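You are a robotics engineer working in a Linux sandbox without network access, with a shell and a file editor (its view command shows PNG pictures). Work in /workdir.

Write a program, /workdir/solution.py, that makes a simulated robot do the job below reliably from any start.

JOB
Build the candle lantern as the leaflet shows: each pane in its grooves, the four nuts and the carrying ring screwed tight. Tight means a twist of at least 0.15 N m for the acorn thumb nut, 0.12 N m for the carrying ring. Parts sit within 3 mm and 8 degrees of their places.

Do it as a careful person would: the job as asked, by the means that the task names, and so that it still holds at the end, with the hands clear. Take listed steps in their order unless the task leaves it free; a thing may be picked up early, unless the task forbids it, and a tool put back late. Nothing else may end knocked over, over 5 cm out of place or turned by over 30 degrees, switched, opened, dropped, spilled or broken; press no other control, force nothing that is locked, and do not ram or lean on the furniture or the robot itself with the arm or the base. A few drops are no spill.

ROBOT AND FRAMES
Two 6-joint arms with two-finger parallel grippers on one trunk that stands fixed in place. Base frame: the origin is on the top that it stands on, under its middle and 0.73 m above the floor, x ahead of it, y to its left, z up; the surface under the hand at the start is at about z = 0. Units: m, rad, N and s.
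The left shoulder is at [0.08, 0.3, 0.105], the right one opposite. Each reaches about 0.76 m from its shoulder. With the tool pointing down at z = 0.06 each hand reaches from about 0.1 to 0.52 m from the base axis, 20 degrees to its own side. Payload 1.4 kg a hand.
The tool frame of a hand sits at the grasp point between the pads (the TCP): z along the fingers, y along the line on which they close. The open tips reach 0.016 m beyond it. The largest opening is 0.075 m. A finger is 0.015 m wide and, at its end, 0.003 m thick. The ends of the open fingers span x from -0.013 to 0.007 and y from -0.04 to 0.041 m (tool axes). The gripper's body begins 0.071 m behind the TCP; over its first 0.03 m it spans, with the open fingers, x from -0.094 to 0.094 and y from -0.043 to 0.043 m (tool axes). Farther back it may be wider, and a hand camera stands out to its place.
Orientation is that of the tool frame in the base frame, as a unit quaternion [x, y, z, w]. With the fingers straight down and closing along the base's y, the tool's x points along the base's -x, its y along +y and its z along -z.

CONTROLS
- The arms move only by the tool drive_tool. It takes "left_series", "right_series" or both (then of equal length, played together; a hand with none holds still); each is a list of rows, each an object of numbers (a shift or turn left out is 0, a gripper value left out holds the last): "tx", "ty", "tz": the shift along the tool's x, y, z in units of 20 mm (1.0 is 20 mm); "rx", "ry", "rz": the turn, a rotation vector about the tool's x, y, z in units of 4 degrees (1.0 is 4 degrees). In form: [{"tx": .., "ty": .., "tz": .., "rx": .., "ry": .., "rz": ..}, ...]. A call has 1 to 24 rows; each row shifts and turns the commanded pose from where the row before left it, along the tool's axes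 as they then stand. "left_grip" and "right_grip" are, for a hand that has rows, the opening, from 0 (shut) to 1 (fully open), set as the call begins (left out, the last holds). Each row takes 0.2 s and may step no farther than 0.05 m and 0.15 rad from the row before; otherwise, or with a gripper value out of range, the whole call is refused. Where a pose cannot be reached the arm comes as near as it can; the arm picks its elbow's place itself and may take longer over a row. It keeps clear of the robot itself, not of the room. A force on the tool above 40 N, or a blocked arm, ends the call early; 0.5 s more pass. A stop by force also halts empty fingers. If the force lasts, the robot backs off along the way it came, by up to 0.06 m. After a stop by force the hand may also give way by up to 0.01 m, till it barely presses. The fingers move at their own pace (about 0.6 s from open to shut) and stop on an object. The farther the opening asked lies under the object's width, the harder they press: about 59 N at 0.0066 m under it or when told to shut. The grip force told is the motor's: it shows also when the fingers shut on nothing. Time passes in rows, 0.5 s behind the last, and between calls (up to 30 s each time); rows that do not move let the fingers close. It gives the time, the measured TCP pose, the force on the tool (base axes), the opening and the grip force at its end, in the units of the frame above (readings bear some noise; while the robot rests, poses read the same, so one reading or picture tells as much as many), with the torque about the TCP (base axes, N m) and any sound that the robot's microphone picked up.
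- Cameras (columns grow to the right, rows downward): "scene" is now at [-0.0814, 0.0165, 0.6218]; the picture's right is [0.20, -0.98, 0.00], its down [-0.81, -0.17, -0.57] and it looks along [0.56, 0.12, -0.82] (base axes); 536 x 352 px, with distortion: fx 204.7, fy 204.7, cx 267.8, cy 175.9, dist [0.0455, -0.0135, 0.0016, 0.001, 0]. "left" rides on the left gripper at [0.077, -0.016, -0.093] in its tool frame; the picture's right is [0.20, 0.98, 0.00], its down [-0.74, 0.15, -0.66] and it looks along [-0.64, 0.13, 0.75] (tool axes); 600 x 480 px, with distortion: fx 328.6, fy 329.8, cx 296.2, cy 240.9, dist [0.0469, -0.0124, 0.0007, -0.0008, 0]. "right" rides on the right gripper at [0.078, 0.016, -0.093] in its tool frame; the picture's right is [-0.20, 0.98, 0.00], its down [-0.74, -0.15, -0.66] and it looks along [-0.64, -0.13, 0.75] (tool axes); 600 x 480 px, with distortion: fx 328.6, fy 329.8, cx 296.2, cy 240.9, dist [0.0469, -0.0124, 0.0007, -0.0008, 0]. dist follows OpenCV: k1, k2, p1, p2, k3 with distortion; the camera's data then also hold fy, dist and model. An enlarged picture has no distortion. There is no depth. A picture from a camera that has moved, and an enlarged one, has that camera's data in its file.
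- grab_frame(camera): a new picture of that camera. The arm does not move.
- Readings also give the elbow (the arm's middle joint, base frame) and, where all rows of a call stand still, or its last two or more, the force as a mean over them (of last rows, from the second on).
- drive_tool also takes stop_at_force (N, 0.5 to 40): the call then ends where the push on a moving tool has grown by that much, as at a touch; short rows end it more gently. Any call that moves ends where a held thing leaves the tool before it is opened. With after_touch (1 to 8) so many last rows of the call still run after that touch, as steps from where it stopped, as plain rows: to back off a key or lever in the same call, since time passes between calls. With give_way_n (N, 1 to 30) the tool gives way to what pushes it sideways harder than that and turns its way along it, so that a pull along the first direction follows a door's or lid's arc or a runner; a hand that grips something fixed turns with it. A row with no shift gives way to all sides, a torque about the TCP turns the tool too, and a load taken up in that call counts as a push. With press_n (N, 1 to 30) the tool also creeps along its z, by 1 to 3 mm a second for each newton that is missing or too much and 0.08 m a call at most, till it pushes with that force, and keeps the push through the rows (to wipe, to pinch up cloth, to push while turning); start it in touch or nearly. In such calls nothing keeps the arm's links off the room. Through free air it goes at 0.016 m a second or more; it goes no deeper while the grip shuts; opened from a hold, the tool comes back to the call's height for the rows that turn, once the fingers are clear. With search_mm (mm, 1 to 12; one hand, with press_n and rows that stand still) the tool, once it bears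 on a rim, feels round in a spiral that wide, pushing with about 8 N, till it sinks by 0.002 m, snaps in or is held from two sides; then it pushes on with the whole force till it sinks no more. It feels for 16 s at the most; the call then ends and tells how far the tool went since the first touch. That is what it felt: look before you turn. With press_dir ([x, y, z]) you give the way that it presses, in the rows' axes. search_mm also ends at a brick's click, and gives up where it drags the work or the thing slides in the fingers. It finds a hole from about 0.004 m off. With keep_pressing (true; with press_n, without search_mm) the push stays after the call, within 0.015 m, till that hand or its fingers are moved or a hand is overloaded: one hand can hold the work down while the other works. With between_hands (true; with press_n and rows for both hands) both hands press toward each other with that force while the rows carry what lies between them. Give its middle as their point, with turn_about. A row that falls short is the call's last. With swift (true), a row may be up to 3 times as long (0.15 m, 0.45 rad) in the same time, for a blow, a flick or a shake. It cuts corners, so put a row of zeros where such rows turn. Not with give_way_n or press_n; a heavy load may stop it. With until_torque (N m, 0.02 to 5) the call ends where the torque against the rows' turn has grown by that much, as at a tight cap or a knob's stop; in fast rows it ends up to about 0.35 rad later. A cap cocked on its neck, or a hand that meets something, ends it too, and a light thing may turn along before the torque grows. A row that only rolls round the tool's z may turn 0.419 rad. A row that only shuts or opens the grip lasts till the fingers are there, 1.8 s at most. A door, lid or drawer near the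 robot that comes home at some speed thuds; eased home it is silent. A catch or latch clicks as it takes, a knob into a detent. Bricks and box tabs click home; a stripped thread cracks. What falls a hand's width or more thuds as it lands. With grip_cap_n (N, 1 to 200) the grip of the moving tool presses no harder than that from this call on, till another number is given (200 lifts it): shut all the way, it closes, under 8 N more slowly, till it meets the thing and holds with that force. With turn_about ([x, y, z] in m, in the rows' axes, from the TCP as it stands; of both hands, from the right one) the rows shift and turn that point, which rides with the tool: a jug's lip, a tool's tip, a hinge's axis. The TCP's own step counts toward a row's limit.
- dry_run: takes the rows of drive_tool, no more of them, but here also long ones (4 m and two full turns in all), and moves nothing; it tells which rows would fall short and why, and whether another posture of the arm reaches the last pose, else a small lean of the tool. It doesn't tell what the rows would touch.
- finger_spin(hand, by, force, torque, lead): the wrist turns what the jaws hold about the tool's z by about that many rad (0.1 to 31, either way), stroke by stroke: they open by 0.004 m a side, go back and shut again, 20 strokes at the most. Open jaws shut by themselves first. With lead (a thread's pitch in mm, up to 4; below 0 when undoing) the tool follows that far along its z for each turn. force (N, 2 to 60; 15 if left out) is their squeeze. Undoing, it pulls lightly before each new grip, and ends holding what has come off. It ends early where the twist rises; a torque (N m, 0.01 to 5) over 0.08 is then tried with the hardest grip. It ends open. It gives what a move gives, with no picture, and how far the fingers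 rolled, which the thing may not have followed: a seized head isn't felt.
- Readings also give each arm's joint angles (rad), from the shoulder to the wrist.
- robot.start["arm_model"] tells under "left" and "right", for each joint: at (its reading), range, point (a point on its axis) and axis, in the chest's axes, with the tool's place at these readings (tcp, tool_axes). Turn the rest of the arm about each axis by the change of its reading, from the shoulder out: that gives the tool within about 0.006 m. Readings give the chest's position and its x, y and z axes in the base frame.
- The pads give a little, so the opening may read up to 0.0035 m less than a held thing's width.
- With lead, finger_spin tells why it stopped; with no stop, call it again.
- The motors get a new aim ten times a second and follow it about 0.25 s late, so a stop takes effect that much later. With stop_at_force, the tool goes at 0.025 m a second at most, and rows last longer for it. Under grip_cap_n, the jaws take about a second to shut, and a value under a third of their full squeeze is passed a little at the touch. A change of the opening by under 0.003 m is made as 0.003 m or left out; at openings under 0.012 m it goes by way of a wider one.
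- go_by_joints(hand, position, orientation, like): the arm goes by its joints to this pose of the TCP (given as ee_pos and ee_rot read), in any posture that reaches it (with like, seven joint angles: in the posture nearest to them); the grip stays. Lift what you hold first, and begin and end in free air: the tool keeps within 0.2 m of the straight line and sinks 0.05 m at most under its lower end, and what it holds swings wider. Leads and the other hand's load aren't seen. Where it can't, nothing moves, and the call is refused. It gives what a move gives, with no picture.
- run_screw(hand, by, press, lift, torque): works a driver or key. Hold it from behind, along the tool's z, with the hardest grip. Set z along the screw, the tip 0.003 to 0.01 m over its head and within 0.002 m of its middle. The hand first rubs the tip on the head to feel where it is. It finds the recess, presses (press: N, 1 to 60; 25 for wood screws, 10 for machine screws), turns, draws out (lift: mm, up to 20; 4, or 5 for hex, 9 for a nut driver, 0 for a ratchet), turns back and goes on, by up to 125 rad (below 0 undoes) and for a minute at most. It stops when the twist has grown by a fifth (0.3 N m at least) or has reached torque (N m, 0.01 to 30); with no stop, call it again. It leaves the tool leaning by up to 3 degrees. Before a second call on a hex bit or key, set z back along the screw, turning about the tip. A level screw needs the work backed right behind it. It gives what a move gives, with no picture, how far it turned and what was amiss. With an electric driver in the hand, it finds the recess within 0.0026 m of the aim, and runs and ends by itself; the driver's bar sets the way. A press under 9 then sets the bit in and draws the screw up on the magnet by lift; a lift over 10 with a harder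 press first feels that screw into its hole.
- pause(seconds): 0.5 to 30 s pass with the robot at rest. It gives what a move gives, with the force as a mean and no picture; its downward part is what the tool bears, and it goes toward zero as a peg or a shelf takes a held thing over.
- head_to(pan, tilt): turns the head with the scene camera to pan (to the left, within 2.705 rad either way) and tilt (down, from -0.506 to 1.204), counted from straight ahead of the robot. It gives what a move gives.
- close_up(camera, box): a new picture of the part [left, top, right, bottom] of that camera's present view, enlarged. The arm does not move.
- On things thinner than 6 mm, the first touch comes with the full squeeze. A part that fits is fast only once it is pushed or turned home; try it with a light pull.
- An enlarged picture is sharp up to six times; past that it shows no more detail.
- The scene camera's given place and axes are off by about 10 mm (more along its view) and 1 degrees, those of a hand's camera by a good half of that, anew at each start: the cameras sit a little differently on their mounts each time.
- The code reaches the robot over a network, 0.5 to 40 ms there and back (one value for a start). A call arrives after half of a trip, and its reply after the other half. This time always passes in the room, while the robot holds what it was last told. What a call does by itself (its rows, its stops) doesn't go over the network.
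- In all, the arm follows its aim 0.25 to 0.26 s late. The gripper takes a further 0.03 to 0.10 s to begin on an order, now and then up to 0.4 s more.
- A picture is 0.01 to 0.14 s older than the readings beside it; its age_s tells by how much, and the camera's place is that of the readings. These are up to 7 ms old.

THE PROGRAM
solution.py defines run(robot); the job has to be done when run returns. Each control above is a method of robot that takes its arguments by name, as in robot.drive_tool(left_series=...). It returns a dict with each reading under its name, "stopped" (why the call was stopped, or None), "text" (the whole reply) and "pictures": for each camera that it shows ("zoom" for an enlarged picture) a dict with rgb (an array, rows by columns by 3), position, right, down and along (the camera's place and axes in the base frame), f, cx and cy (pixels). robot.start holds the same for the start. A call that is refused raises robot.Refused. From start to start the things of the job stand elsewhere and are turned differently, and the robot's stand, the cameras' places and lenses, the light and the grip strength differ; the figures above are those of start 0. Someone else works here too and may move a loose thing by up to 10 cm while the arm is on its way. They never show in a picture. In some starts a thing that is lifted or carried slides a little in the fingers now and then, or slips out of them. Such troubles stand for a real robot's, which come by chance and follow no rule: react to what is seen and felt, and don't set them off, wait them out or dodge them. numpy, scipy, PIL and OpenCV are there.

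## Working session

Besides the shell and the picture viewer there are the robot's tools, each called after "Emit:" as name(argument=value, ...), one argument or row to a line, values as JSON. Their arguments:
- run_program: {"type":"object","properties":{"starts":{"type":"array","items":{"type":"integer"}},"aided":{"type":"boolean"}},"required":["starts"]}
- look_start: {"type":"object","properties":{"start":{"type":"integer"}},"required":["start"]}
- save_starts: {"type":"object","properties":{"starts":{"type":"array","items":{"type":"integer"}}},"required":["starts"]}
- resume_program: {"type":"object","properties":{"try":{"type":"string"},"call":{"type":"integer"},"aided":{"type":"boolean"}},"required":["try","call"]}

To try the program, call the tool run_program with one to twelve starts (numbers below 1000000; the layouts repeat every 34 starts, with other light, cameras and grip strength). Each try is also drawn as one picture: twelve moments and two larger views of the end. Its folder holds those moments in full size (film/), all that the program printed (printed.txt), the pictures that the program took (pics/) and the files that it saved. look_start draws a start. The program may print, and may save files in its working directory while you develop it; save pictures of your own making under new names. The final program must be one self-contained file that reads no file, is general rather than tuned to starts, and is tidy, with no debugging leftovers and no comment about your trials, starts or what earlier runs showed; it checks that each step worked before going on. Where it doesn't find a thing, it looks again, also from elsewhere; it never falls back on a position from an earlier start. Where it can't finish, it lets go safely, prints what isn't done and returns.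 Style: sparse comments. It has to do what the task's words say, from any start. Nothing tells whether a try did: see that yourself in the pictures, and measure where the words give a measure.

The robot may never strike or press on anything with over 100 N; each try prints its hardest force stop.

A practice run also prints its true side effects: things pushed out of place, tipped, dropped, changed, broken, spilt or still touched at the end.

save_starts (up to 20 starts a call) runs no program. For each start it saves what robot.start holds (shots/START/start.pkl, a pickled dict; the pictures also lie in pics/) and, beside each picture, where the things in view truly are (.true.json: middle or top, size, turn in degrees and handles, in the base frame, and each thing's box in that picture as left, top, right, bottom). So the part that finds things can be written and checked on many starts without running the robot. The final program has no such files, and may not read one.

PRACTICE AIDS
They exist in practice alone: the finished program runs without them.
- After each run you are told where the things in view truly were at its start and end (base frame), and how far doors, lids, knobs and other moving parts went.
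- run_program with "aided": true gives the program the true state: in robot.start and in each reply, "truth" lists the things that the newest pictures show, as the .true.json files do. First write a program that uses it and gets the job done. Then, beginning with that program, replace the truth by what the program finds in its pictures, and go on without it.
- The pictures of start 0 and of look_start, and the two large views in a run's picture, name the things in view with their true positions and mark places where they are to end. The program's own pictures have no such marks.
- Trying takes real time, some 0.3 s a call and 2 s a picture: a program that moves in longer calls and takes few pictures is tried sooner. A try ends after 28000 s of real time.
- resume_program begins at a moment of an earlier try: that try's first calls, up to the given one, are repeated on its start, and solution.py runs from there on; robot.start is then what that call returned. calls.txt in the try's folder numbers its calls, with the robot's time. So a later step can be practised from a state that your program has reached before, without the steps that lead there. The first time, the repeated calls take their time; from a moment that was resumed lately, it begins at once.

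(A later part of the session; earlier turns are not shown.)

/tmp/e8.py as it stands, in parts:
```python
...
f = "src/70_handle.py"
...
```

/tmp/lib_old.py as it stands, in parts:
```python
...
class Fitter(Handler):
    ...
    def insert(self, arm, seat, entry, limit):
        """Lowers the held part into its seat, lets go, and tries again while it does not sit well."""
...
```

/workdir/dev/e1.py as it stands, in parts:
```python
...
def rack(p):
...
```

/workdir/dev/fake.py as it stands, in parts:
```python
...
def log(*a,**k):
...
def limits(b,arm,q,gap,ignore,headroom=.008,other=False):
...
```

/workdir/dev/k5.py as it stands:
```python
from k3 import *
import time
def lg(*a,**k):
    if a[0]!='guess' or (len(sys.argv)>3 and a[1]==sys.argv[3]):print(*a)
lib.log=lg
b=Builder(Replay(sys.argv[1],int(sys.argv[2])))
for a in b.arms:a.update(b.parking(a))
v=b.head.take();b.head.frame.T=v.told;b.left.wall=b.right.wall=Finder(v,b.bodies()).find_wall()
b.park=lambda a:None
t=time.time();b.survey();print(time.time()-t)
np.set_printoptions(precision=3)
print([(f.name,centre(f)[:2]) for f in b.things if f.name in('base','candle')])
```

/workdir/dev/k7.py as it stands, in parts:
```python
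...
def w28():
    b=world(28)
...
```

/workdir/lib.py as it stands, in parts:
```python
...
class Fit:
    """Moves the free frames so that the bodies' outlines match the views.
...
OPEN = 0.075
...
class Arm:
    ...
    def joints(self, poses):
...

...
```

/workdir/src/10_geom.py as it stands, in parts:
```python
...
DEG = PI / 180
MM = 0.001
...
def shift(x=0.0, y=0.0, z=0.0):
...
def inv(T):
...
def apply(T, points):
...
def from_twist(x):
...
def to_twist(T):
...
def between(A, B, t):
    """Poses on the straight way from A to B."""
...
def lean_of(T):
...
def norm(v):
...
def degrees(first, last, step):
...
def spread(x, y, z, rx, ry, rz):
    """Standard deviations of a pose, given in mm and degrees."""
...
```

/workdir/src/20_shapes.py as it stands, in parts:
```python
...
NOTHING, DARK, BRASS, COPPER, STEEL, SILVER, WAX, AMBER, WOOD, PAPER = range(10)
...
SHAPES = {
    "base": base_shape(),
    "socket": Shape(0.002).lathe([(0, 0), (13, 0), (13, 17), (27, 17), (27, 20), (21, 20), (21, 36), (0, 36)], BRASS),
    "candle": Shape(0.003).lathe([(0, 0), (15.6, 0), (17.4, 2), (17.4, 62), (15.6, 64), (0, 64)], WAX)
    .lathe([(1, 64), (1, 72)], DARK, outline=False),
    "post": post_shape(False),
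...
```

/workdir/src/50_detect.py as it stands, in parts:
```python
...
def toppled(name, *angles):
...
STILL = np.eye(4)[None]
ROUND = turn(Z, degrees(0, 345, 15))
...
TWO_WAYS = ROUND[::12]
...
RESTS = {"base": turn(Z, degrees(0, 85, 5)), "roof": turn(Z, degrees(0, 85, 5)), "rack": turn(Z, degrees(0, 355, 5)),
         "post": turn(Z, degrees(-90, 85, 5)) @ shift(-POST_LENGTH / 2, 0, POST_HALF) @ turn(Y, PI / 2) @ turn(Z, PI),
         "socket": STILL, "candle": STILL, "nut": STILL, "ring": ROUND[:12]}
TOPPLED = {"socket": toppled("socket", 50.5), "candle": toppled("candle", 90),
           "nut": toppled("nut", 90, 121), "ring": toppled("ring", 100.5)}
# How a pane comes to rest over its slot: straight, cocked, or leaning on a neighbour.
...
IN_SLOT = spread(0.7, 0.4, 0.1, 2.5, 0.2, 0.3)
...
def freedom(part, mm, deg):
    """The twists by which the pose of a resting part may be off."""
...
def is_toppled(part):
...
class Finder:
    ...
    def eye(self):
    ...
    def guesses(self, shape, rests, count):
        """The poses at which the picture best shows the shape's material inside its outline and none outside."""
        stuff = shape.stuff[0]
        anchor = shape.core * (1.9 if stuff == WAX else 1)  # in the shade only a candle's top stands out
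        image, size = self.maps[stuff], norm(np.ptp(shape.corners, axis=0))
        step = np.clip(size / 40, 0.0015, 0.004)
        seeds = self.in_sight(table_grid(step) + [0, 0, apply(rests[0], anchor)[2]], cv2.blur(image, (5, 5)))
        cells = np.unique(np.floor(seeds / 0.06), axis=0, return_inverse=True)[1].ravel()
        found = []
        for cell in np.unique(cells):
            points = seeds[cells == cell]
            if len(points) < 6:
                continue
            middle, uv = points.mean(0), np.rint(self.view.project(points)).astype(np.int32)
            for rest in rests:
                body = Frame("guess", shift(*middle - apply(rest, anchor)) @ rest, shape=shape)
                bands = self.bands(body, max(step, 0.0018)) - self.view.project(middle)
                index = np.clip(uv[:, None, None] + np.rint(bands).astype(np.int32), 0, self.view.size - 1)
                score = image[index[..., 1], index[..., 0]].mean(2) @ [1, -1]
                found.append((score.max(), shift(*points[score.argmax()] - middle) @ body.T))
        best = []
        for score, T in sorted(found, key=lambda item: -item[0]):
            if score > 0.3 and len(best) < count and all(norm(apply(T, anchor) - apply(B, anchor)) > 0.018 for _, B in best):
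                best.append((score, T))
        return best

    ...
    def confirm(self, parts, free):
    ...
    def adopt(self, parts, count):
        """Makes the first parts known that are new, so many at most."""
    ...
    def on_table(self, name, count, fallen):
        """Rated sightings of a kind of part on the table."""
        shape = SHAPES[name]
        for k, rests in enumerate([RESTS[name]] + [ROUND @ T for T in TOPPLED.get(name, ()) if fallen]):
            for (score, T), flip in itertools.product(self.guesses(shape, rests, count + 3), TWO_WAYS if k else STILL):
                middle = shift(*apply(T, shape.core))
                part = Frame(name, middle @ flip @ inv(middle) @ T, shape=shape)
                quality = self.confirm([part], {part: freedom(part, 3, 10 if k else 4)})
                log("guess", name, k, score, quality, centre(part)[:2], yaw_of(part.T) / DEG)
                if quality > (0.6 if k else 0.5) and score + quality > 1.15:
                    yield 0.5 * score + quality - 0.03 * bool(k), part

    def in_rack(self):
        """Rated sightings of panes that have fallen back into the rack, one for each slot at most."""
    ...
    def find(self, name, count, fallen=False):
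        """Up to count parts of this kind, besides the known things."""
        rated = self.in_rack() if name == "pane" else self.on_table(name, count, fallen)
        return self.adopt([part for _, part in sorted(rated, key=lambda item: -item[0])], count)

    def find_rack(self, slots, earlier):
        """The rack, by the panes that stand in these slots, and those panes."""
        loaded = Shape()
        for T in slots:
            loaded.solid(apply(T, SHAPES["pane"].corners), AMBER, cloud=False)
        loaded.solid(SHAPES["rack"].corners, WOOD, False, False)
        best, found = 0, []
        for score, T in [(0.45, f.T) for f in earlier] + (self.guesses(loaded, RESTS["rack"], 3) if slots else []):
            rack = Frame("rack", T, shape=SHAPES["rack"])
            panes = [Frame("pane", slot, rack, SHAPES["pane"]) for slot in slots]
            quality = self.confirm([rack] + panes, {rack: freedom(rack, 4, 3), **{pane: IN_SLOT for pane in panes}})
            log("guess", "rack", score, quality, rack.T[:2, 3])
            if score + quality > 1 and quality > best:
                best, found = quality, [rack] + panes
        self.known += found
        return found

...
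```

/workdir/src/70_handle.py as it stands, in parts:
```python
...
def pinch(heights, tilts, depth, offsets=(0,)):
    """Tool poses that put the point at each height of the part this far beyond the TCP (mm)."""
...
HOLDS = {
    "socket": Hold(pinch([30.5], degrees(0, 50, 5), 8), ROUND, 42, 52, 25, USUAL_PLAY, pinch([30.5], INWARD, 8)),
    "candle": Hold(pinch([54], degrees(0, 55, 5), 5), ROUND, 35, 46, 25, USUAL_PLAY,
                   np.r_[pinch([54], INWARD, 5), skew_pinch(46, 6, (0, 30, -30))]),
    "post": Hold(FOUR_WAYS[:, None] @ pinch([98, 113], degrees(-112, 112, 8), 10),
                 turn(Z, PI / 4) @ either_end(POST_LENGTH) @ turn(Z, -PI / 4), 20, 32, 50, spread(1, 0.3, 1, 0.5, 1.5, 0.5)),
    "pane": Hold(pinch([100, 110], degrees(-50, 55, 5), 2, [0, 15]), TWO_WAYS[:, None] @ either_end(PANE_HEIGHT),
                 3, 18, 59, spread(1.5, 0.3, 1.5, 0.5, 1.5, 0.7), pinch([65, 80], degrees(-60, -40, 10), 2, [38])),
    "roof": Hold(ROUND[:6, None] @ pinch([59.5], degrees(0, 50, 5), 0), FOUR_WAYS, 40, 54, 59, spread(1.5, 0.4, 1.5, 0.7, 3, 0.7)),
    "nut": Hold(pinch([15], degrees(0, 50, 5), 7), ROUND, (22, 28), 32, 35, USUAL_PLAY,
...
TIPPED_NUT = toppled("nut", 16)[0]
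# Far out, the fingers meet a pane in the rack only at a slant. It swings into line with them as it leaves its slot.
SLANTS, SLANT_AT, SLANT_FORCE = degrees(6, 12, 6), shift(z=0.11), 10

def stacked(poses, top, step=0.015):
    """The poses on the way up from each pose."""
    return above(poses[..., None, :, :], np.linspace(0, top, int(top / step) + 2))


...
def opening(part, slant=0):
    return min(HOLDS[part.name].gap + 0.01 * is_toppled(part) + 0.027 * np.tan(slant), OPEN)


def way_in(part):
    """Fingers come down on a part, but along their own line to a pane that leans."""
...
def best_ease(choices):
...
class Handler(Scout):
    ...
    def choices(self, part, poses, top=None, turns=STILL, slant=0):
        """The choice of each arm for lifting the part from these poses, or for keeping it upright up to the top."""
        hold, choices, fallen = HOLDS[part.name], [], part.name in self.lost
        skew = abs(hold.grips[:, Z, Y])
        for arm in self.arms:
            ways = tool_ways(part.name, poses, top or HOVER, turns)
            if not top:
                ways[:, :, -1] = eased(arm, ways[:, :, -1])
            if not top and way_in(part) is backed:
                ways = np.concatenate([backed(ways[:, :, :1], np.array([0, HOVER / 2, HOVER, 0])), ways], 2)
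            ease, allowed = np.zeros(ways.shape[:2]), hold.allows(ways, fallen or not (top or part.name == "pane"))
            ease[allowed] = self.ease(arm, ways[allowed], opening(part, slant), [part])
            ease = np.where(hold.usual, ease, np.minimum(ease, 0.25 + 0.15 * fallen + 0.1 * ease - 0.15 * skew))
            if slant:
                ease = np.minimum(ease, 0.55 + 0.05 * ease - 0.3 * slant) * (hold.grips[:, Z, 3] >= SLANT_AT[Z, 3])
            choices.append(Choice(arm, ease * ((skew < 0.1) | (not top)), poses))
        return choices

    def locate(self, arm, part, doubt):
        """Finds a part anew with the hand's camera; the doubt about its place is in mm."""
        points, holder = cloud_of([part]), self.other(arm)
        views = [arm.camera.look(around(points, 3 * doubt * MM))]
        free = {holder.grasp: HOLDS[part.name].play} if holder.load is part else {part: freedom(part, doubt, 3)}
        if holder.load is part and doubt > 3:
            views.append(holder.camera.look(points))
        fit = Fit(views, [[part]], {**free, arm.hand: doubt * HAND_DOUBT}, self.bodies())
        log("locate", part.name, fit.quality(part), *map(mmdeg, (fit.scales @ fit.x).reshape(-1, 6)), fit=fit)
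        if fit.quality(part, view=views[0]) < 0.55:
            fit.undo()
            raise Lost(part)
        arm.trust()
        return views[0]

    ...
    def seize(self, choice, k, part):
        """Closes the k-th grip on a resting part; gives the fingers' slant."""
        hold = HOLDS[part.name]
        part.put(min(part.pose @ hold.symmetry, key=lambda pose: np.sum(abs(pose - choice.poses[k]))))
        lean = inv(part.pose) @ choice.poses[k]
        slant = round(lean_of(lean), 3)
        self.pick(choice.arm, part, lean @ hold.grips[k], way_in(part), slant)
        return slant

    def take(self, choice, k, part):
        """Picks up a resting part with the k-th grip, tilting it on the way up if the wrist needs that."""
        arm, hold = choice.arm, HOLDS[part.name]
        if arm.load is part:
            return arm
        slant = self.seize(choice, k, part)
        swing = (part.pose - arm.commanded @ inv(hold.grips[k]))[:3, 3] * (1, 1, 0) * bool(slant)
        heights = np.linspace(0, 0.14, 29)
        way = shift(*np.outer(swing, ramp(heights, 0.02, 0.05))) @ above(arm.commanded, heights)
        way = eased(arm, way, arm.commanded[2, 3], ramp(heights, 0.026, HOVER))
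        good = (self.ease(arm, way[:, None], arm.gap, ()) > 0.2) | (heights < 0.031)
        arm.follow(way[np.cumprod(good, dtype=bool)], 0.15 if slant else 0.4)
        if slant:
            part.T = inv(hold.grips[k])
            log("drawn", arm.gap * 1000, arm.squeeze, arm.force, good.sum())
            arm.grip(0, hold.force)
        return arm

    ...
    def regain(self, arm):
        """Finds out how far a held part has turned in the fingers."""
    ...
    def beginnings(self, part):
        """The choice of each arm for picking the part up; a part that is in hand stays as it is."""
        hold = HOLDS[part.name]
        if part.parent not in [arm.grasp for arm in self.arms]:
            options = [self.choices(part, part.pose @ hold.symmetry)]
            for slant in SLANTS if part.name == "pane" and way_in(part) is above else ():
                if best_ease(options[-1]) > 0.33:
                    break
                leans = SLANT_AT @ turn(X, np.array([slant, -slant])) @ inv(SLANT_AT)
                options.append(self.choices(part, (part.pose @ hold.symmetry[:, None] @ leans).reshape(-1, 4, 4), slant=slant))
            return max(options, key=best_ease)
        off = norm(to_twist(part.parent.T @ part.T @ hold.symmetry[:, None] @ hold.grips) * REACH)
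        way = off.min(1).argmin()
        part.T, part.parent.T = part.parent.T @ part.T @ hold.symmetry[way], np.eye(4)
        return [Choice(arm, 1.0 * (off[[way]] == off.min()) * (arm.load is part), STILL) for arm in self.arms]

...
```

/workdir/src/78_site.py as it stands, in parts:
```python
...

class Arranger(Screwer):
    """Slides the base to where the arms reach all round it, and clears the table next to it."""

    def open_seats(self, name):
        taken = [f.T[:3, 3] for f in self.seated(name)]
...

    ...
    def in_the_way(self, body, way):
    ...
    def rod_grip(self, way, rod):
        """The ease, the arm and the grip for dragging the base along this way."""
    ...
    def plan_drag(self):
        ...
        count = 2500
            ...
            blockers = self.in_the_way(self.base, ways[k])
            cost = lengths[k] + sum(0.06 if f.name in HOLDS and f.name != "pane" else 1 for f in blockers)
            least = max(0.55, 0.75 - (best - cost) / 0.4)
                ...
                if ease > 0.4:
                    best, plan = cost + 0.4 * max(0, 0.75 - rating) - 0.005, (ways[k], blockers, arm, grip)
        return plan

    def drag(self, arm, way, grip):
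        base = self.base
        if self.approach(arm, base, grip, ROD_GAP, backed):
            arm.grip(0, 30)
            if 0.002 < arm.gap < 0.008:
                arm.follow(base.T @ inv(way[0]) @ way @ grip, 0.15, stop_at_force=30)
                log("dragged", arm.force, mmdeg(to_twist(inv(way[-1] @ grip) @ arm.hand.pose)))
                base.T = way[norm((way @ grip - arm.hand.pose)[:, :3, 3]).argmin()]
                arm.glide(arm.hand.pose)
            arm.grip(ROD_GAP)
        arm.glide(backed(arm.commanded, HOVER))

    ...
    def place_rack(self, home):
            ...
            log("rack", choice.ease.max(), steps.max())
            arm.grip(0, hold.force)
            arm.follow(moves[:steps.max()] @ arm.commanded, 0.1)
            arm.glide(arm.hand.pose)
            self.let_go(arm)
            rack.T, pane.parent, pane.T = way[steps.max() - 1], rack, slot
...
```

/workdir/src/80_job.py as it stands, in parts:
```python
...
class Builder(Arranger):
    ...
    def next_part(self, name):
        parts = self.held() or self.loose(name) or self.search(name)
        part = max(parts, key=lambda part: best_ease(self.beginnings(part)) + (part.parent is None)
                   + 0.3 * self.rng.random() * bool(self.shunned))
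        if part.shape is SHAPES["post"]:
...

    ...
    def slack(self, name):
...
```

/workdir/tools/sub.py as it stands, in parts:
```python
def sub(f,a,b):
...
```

```bash
cd /workdir && grep -n "core" src/20_shapes.py && grep -n "def put\|def attach\|def lean_of\|def from_twist\|def between" -A5 src/10_geom.py | head -50 && python3 - <<'E'
import sys; sys.path.insert(0,'tools')
from sub import *
H='src/70_handle.py'
sub(H,'''3, 18, 59, spread(1.5, 0.3, 1.5, 0.5, 1.5, 0.7), pinch([65, 80], degrees(-60, -40, 10), 2, [38])),''',
'''3, 18, 59, spread(1.5, 0.3, 1.5, 0.5, 1.5, 0.7),
                 np.r_[pinch([65, 80], degrees(-60, -40, 10), 2, [38]), pinch([55, 62, 69], degrees(-80, -40, 10), 6, [42])]),''')
between(H,'# Far out, the fingers meet a pane','def stacked(','''SLANT_FORCE = 10


class Slant:
    """Fingers that cannot line up with a part meet it askew. As it is drawn up, it swings into line about a point.

    axis: one of the part's, or the vertical if None; sweep: the length of finger that it crosses; grips: those that serve.
    """

    def __init__(self, point, axis, angles, sweep, grips):
        self.pivot, self.axis, self.angles, self.sweep, self.grips = shift(*point), axis, np.array(angles) * DEG, sweep, grips

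    def poses(self, poses, angle):
        pivots = poses @ self.pivot
        axes = pivots[:, Z, :3] if self.axis is None else np.eye(3)[[self.axis]]
        turns = [from_twist(np.c_[0 * axes, sign * angle * axes]) for sign in (1, -1)]
        return (pivots @ turns @ inv(self.pivot)).reshape(-1, 4, 4)


STANDING_PANE = Slant((0, 0, 0.11), X, (6, 12), 0.027, HOLDS["pane"].grips[:, Z, 3] >= 0.11)
LYING_PANE = Slant((0.042, 0, 0), Z, (32,), 0.012, HOLDS["pane"].grips[:, X, 3] > 0.044)
LYING_POST = Slant((0, 0, 0.098), None, (25, 45), 0.04, abs(apply(HOLDS["post"].grips, [[0, 0, 0.01]])[:, 0, Z] - 0.098) < MM)


def slant_for(part):
    if part.name == "pane":
        return LYING_PANE if is_toppled(part) else STANDING_PANE if way_in(part) is above else None
    return LYING_POST if part.name == "post" else None


''')
sub(H,'''    return min(HOLDS[part.name].gap + 0.01 * is_toppled(part) + 0.027 * np.tan(slant), OPEN)''',
'''    extra = slant_for(part).sweep * np.tan(slant) if slant else 0.01 * is_toppled(part)
    return min(HOLDS[part.name].gap + extra, OPEN)''')
sub(H,'''hold, choices, fallen = HOLDS[part.name], [], part.name in self.lost''','''hold, choices, fallen = HOLDS[part.name], [], part.name in self.lost or is_toppled(part)''')
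sub(H,'''ease = np.minimum(ease, 0.55 + 0.05 * ease - 0.3 * slant) * (hold.grips[:, Z, 3] >= SLANT_AT[Z, 3])''','''ease = np.minimum(ease, 0.55 + 0.05 * ease - 0.3 * min(slant, 0.3)) * slant_for(part).grips''')
sub(H,'slant = round(lean_of(lean), 3)','slant = round(norm(to_twist(lean)[3:]), 3)')
sub(H,'''swing = (part.pose - arm.commanded @ inv(hold.grips[k]))[:3, 3] * (1, 1, 0) * bool(slant)''','''swing = (part.pose - arm.commanded @ inv(hold.grips[k]))[:3, 3] * (1, 1, 0) * (0 < slant < 0.3)''')
sub(H,'''            arm.grip(0, hold.force)
        return arm''','''            arm.grip(0, hold.force)
        if slant > 0.3:
            self.regain(arm)
        return arm''')
between(H,'''            options = [self.choices(part, part.pose @ hold.symmetry)]''','''            return max(options, key=best_ease)''','''            poses, slant = part.pose @ hold.symmetry, slant_for(part)
            options = [self.choices(part, poses)] if slant is not LYING_PANE else []
            for angle in slant.angles if slant else ():
                if options and best_ease(options[-1]) > (0.33 if part.name == "pane" else 0.2):
                    break
                options.append(self.choices(part, slant.poses(poses, angle), slant=angle))
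''')
sub(H,'''        if fit.quality(part, view=views[0]) < 0.55:''','''        # A post that lies shifted along its length still shows half of its outline in place.
        if fit.quality(part, view=views[0]) < (0.63 if part.name == "post" and part.parent is None else 0.55):''')
D='src/50_detect.py'
sub(D,'''"nut": toppled("nut", 90, 121), "ring": toppled("ring", 100.5)}''','''"nut": toppled("nut", 90, 121), "ring": toppled("ring", 100.5), "pane": toppled("pane", 90, 70)}
# Colour is sought near the top of a candle, as its side may be in the shade, and off the middle of a pane, which may glare.
ANCHORS = {SHAPES["candle"]: 1.9, SHAPES["pane"]: 1.7}''')
sub(D,'''        anchor = shape.core * (1.9 if stuff == WAX else 1)  # in the shade only a candle's top stands out
''','''        anchor = shape.core * ANCHORS.get(shape, 1)
''')
sub(D,'''        for k, rests in enumerate([RESTS[name]] + [ROUND @ T for T in TOPPLED.get(name, ()) if fallen]):
            for (score, T), flip in itertools.product(self.guesses(shape, rests, count + 3), TWO_WAYS if k else STILL):''','''        upright = [(False, RESTS[name])] if name in RESTS else []
        for k, rests in upright + [(True, ROUND @ T) for T in TOPPLED.get(name, ()) if fallen or not upright]:
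            for (score, T), flip in itertools.product(self.guesses(shape, rests, count + 3), TWO_WAYS if k else STILL):''')
sub(D,'0.03 * bool(k)','0.03 * k')
sub(D,'''        rated = self.in_rack() if name == "pane" else self.on_table(name, count, fallen)
        return self.adopt([part for _, part in sorted(rated, key=lambda item: -item[0])], count)''','''        rated = list(self.in_rack() if name == "pane" else ())
        if sum(rating > 0.75 for rating, _ in rated) < count:
            rated += [(rating - 0.4 * (name == "pane"), part) for rating, part in self.on_table(name, count, fallen)]
        return self.adopt([part for _, part in sorted(rated, key=lambda item: -item[0])], count)''')
sub(D,'''            quality = self.confirm([rack] + panes, {rack: freedom(rack, 4, 3), **{pane: IN_SLOT for pane in panes}})
            log("guess", "rack", score, quality, rack.T[:2, 3])''','''            fit = Fit([self.view], [[rack] + panes], {rack: freedom(rack, 4, 3), **{pane: IN_SLOT for pane in panes}}, self.known, [1])
            quality = fit.quality(rack, *panes)
            log("rack seen", score, quality, rack.T[:2, 3], np.array([fit.quality(f) for f in [rack] + panes]))''')
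sub('src/80_job.py','''        part = max(parts, key=lambda part: best_ease(self.beginnings(part)) + (part.parent is None)
                   + 0.3 * self.rng.random() * bool(self.shunned))''','''        part = max(parts, key=lambda part: best_ease(self.beginnings(part)) + (part.parent is None and not is_toppled(part))
                   + 0.3 * self.rng.random() * bool(self.shunned))''') if 0 else None
S='src/78_site.py'
sub(S,'''                    best, plan = cost + 0.4 * max(0, 0.75 - rating) - 0.005, (ways[k], blockers, arm, grip)
        return plan
''','''                    best, plan = cost + 0.4 * max(0, 0.75 - rating) - 0.005, (ways[k], blockers, arm, grip)
        return plan or self.plan_detour(rods, ways)

    def plan_detour(self, rods, ways):
        """A drag past what cannot be moved, toward the middle of the table."""
        before, after = (norm((ways[:, k, :2, 3] - (0.28, 0)) * (1, 0.5)) for k in (0, -1))
        for k in np.argsort(after)[:np.sum(after < before - 0.03)]:
            blockers = self.in_the_way(self.base, ways[k])
            if all(map(is_movable, blockers)):
                ease, arm, grip = self.rod_grip(ways[k], rods[k])
                if ease > 0.4:
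                    return ways[k], blockers, arm, grip
        return None
''')
sub(S,'''sum(0.06 if f.name in HOLDS and f.name != "pane" else 1 for f in blockers)''','''sum(0.06 if is_movable(f) else 1 for f in blockers)''')
sub(S,'''class Arranger(Screwer):''','''def is_movable(thing):
    return thing.name in HOLDS and thing.name != "pane"


class Arranger(Screwer):''')
E
./build.sh; cat > dev/k8.py <<'E'
from k7 import *
b,p=w28();hold=HOLDS['pane']
for a in (25,30,35,40,45):
    LYING_PANE.angles=np.array([a*DEG]);C=b.beginnings(p)
    for c in C:
        k=c.ease.argmax();g=c.poses[k]@hold.grips[k]
        if c.ease[k]>0:print(a,c.arm.name,k,c.ease[k].round(3),hold.grips[k][:3,3],hold.grips[k][:3,2],g[:3,2],(slack(c.arm.side,c.arm.joints(g))/.3).round(2),limits(b,c.arm,c.arm.joints(g)[None],opening(p,a*DEG),[p],0))
E
(python3 dev/k8.py; python3 dev/k5.py 044_start28 8 pane) > /tmp/o1.txt 2>&1 & (TOUR=1 T=70 W=1 timeout 90 python3 dev/fake.py 27 | cut -c1-900 | tail -20); wait; cut -c1-200 /tmp/o1.txt
```

```text
111:    def core(self):
71:def from_twist(x):
72-    x = np.asarray(x, float)
73-    T = shift(x[..., 0], x[..., 1], x[..., 2])
74-    T[..., :3, :3] = Rotation.from_rotvec(x[..., 3:].reshape(-1, 3)).as_matrix().reshape(x.shape[:-1] + (3, 3))
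75-    return T
76-
--
83:def between(A, B, t):
84-    """Poses on the straight way from A to B."""
85-    return A @ from_twist(np.multiply.outer(t, to_twist(inv(A) @ B)))
86-
87-
88-def flat(x, y, yaw=0.0, z=0.0):
--
96:def lean_of(T):
97-    return np.arccos(np.clip(T[..., 2, 2], -1, 1))
98-
99-
100-def wrap(angle, period=2 * PI):
101-    return (angle + period / 2) % period - period / 2
--
143:    def put(self, pose):
144-        self.T = pose if self.parent is None else inv(self.parent.pose) @ pose
145-
146:    def attach(self, parent):
147-        pose = self.pose
148-        self.parent = parent
149-        self.put(pose)
150-
151-    def under(self, frame):
the post cannot be brought to its place part [0.64 0.52] 45 base [0.3  0.12] -119 seat [0.28 0.19]
    left 0
    right 0
    left 6 | e0.86 c0.85 t40 h-29  | e0.43 c0.40 t48 h-29 
    right 2 | e0.03 c1.42 t56 h60 h-base+5 h-post+3 h-pane-1 | e0.01 c1.02 t56 h60 h-post+3 h-pane-1
27 tour 9 9 site0.00 (drag 222,-43) (mv post 0.2) (mv nut 1.0) (mv socket 1.0) site0.00 (drag 118,-11) (mv post 0.2) (mv nut 1.0) (mv nut 1.0) site0.90 soL0.8 caL1.1 site0.90 (mv post 0.2) poL0.0>0.7 poL0.0>0.7 poL0.0>0.4 poL0.0>0.0 (mv post 0.2) sim 468s cpu 23s
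40 left 94 0.109 [0.048 0.    0.056] [-0.985  0.    -0.174] [ 0.027 -0.756 -0.654] 0.27 f-rack+4 h-fence+1 f-fence-1 f-table+2
40 right 94 0.108 [0.048 0.    0.056] [-0.985  0.    -0.174] [ 0.027 -0.756 -0.654] 0.79 f-rack+4 h-fence+1 f-fence-1 f-table+2
45 left 94 0.113 [0.048 0.    0.056] [-0.985  0.    -0.174] [ 0.051 -0.699 -0.714] 0.32 f-rack+4 h-fence+1 f-fence+2 f-table+2
45 right 99 0.274 [0.048 0.    0.063] [-0.985  0.    -0.174] [ 0.099  0.693 -0.714] 0.88 h-fence+4 f-fence+4
discover [np.float64(0.8952234206471494), np.float64(0.10638297872340426), np.float64(0.1641337386018237)]
rack seen 0.5456674247980118 0.6144278606965174 [ 0.28 -0.31] [0.53 0.77 0.66 0.86 0.17]
rack seen 0.5222245901823044 0.6094527363184079 [ 0.28 -0.31] [0.51 0.14 0.87 0.69 0.75]
rack seen 0.4550360441207886 0.554726368159204 [ 0.32 -0.31] [0.3  0.16 0.77 0.68 0.87]
survey {'roof': 1, 'pane': 4, 'post': 4, 'socket': 1, 'candle': 1, 'ring': 1, 'nut': 4}
13.433292627334595
[('base', array([ 0.288, -0.013])), ('candle', array([0.455, 0.115]))]
```

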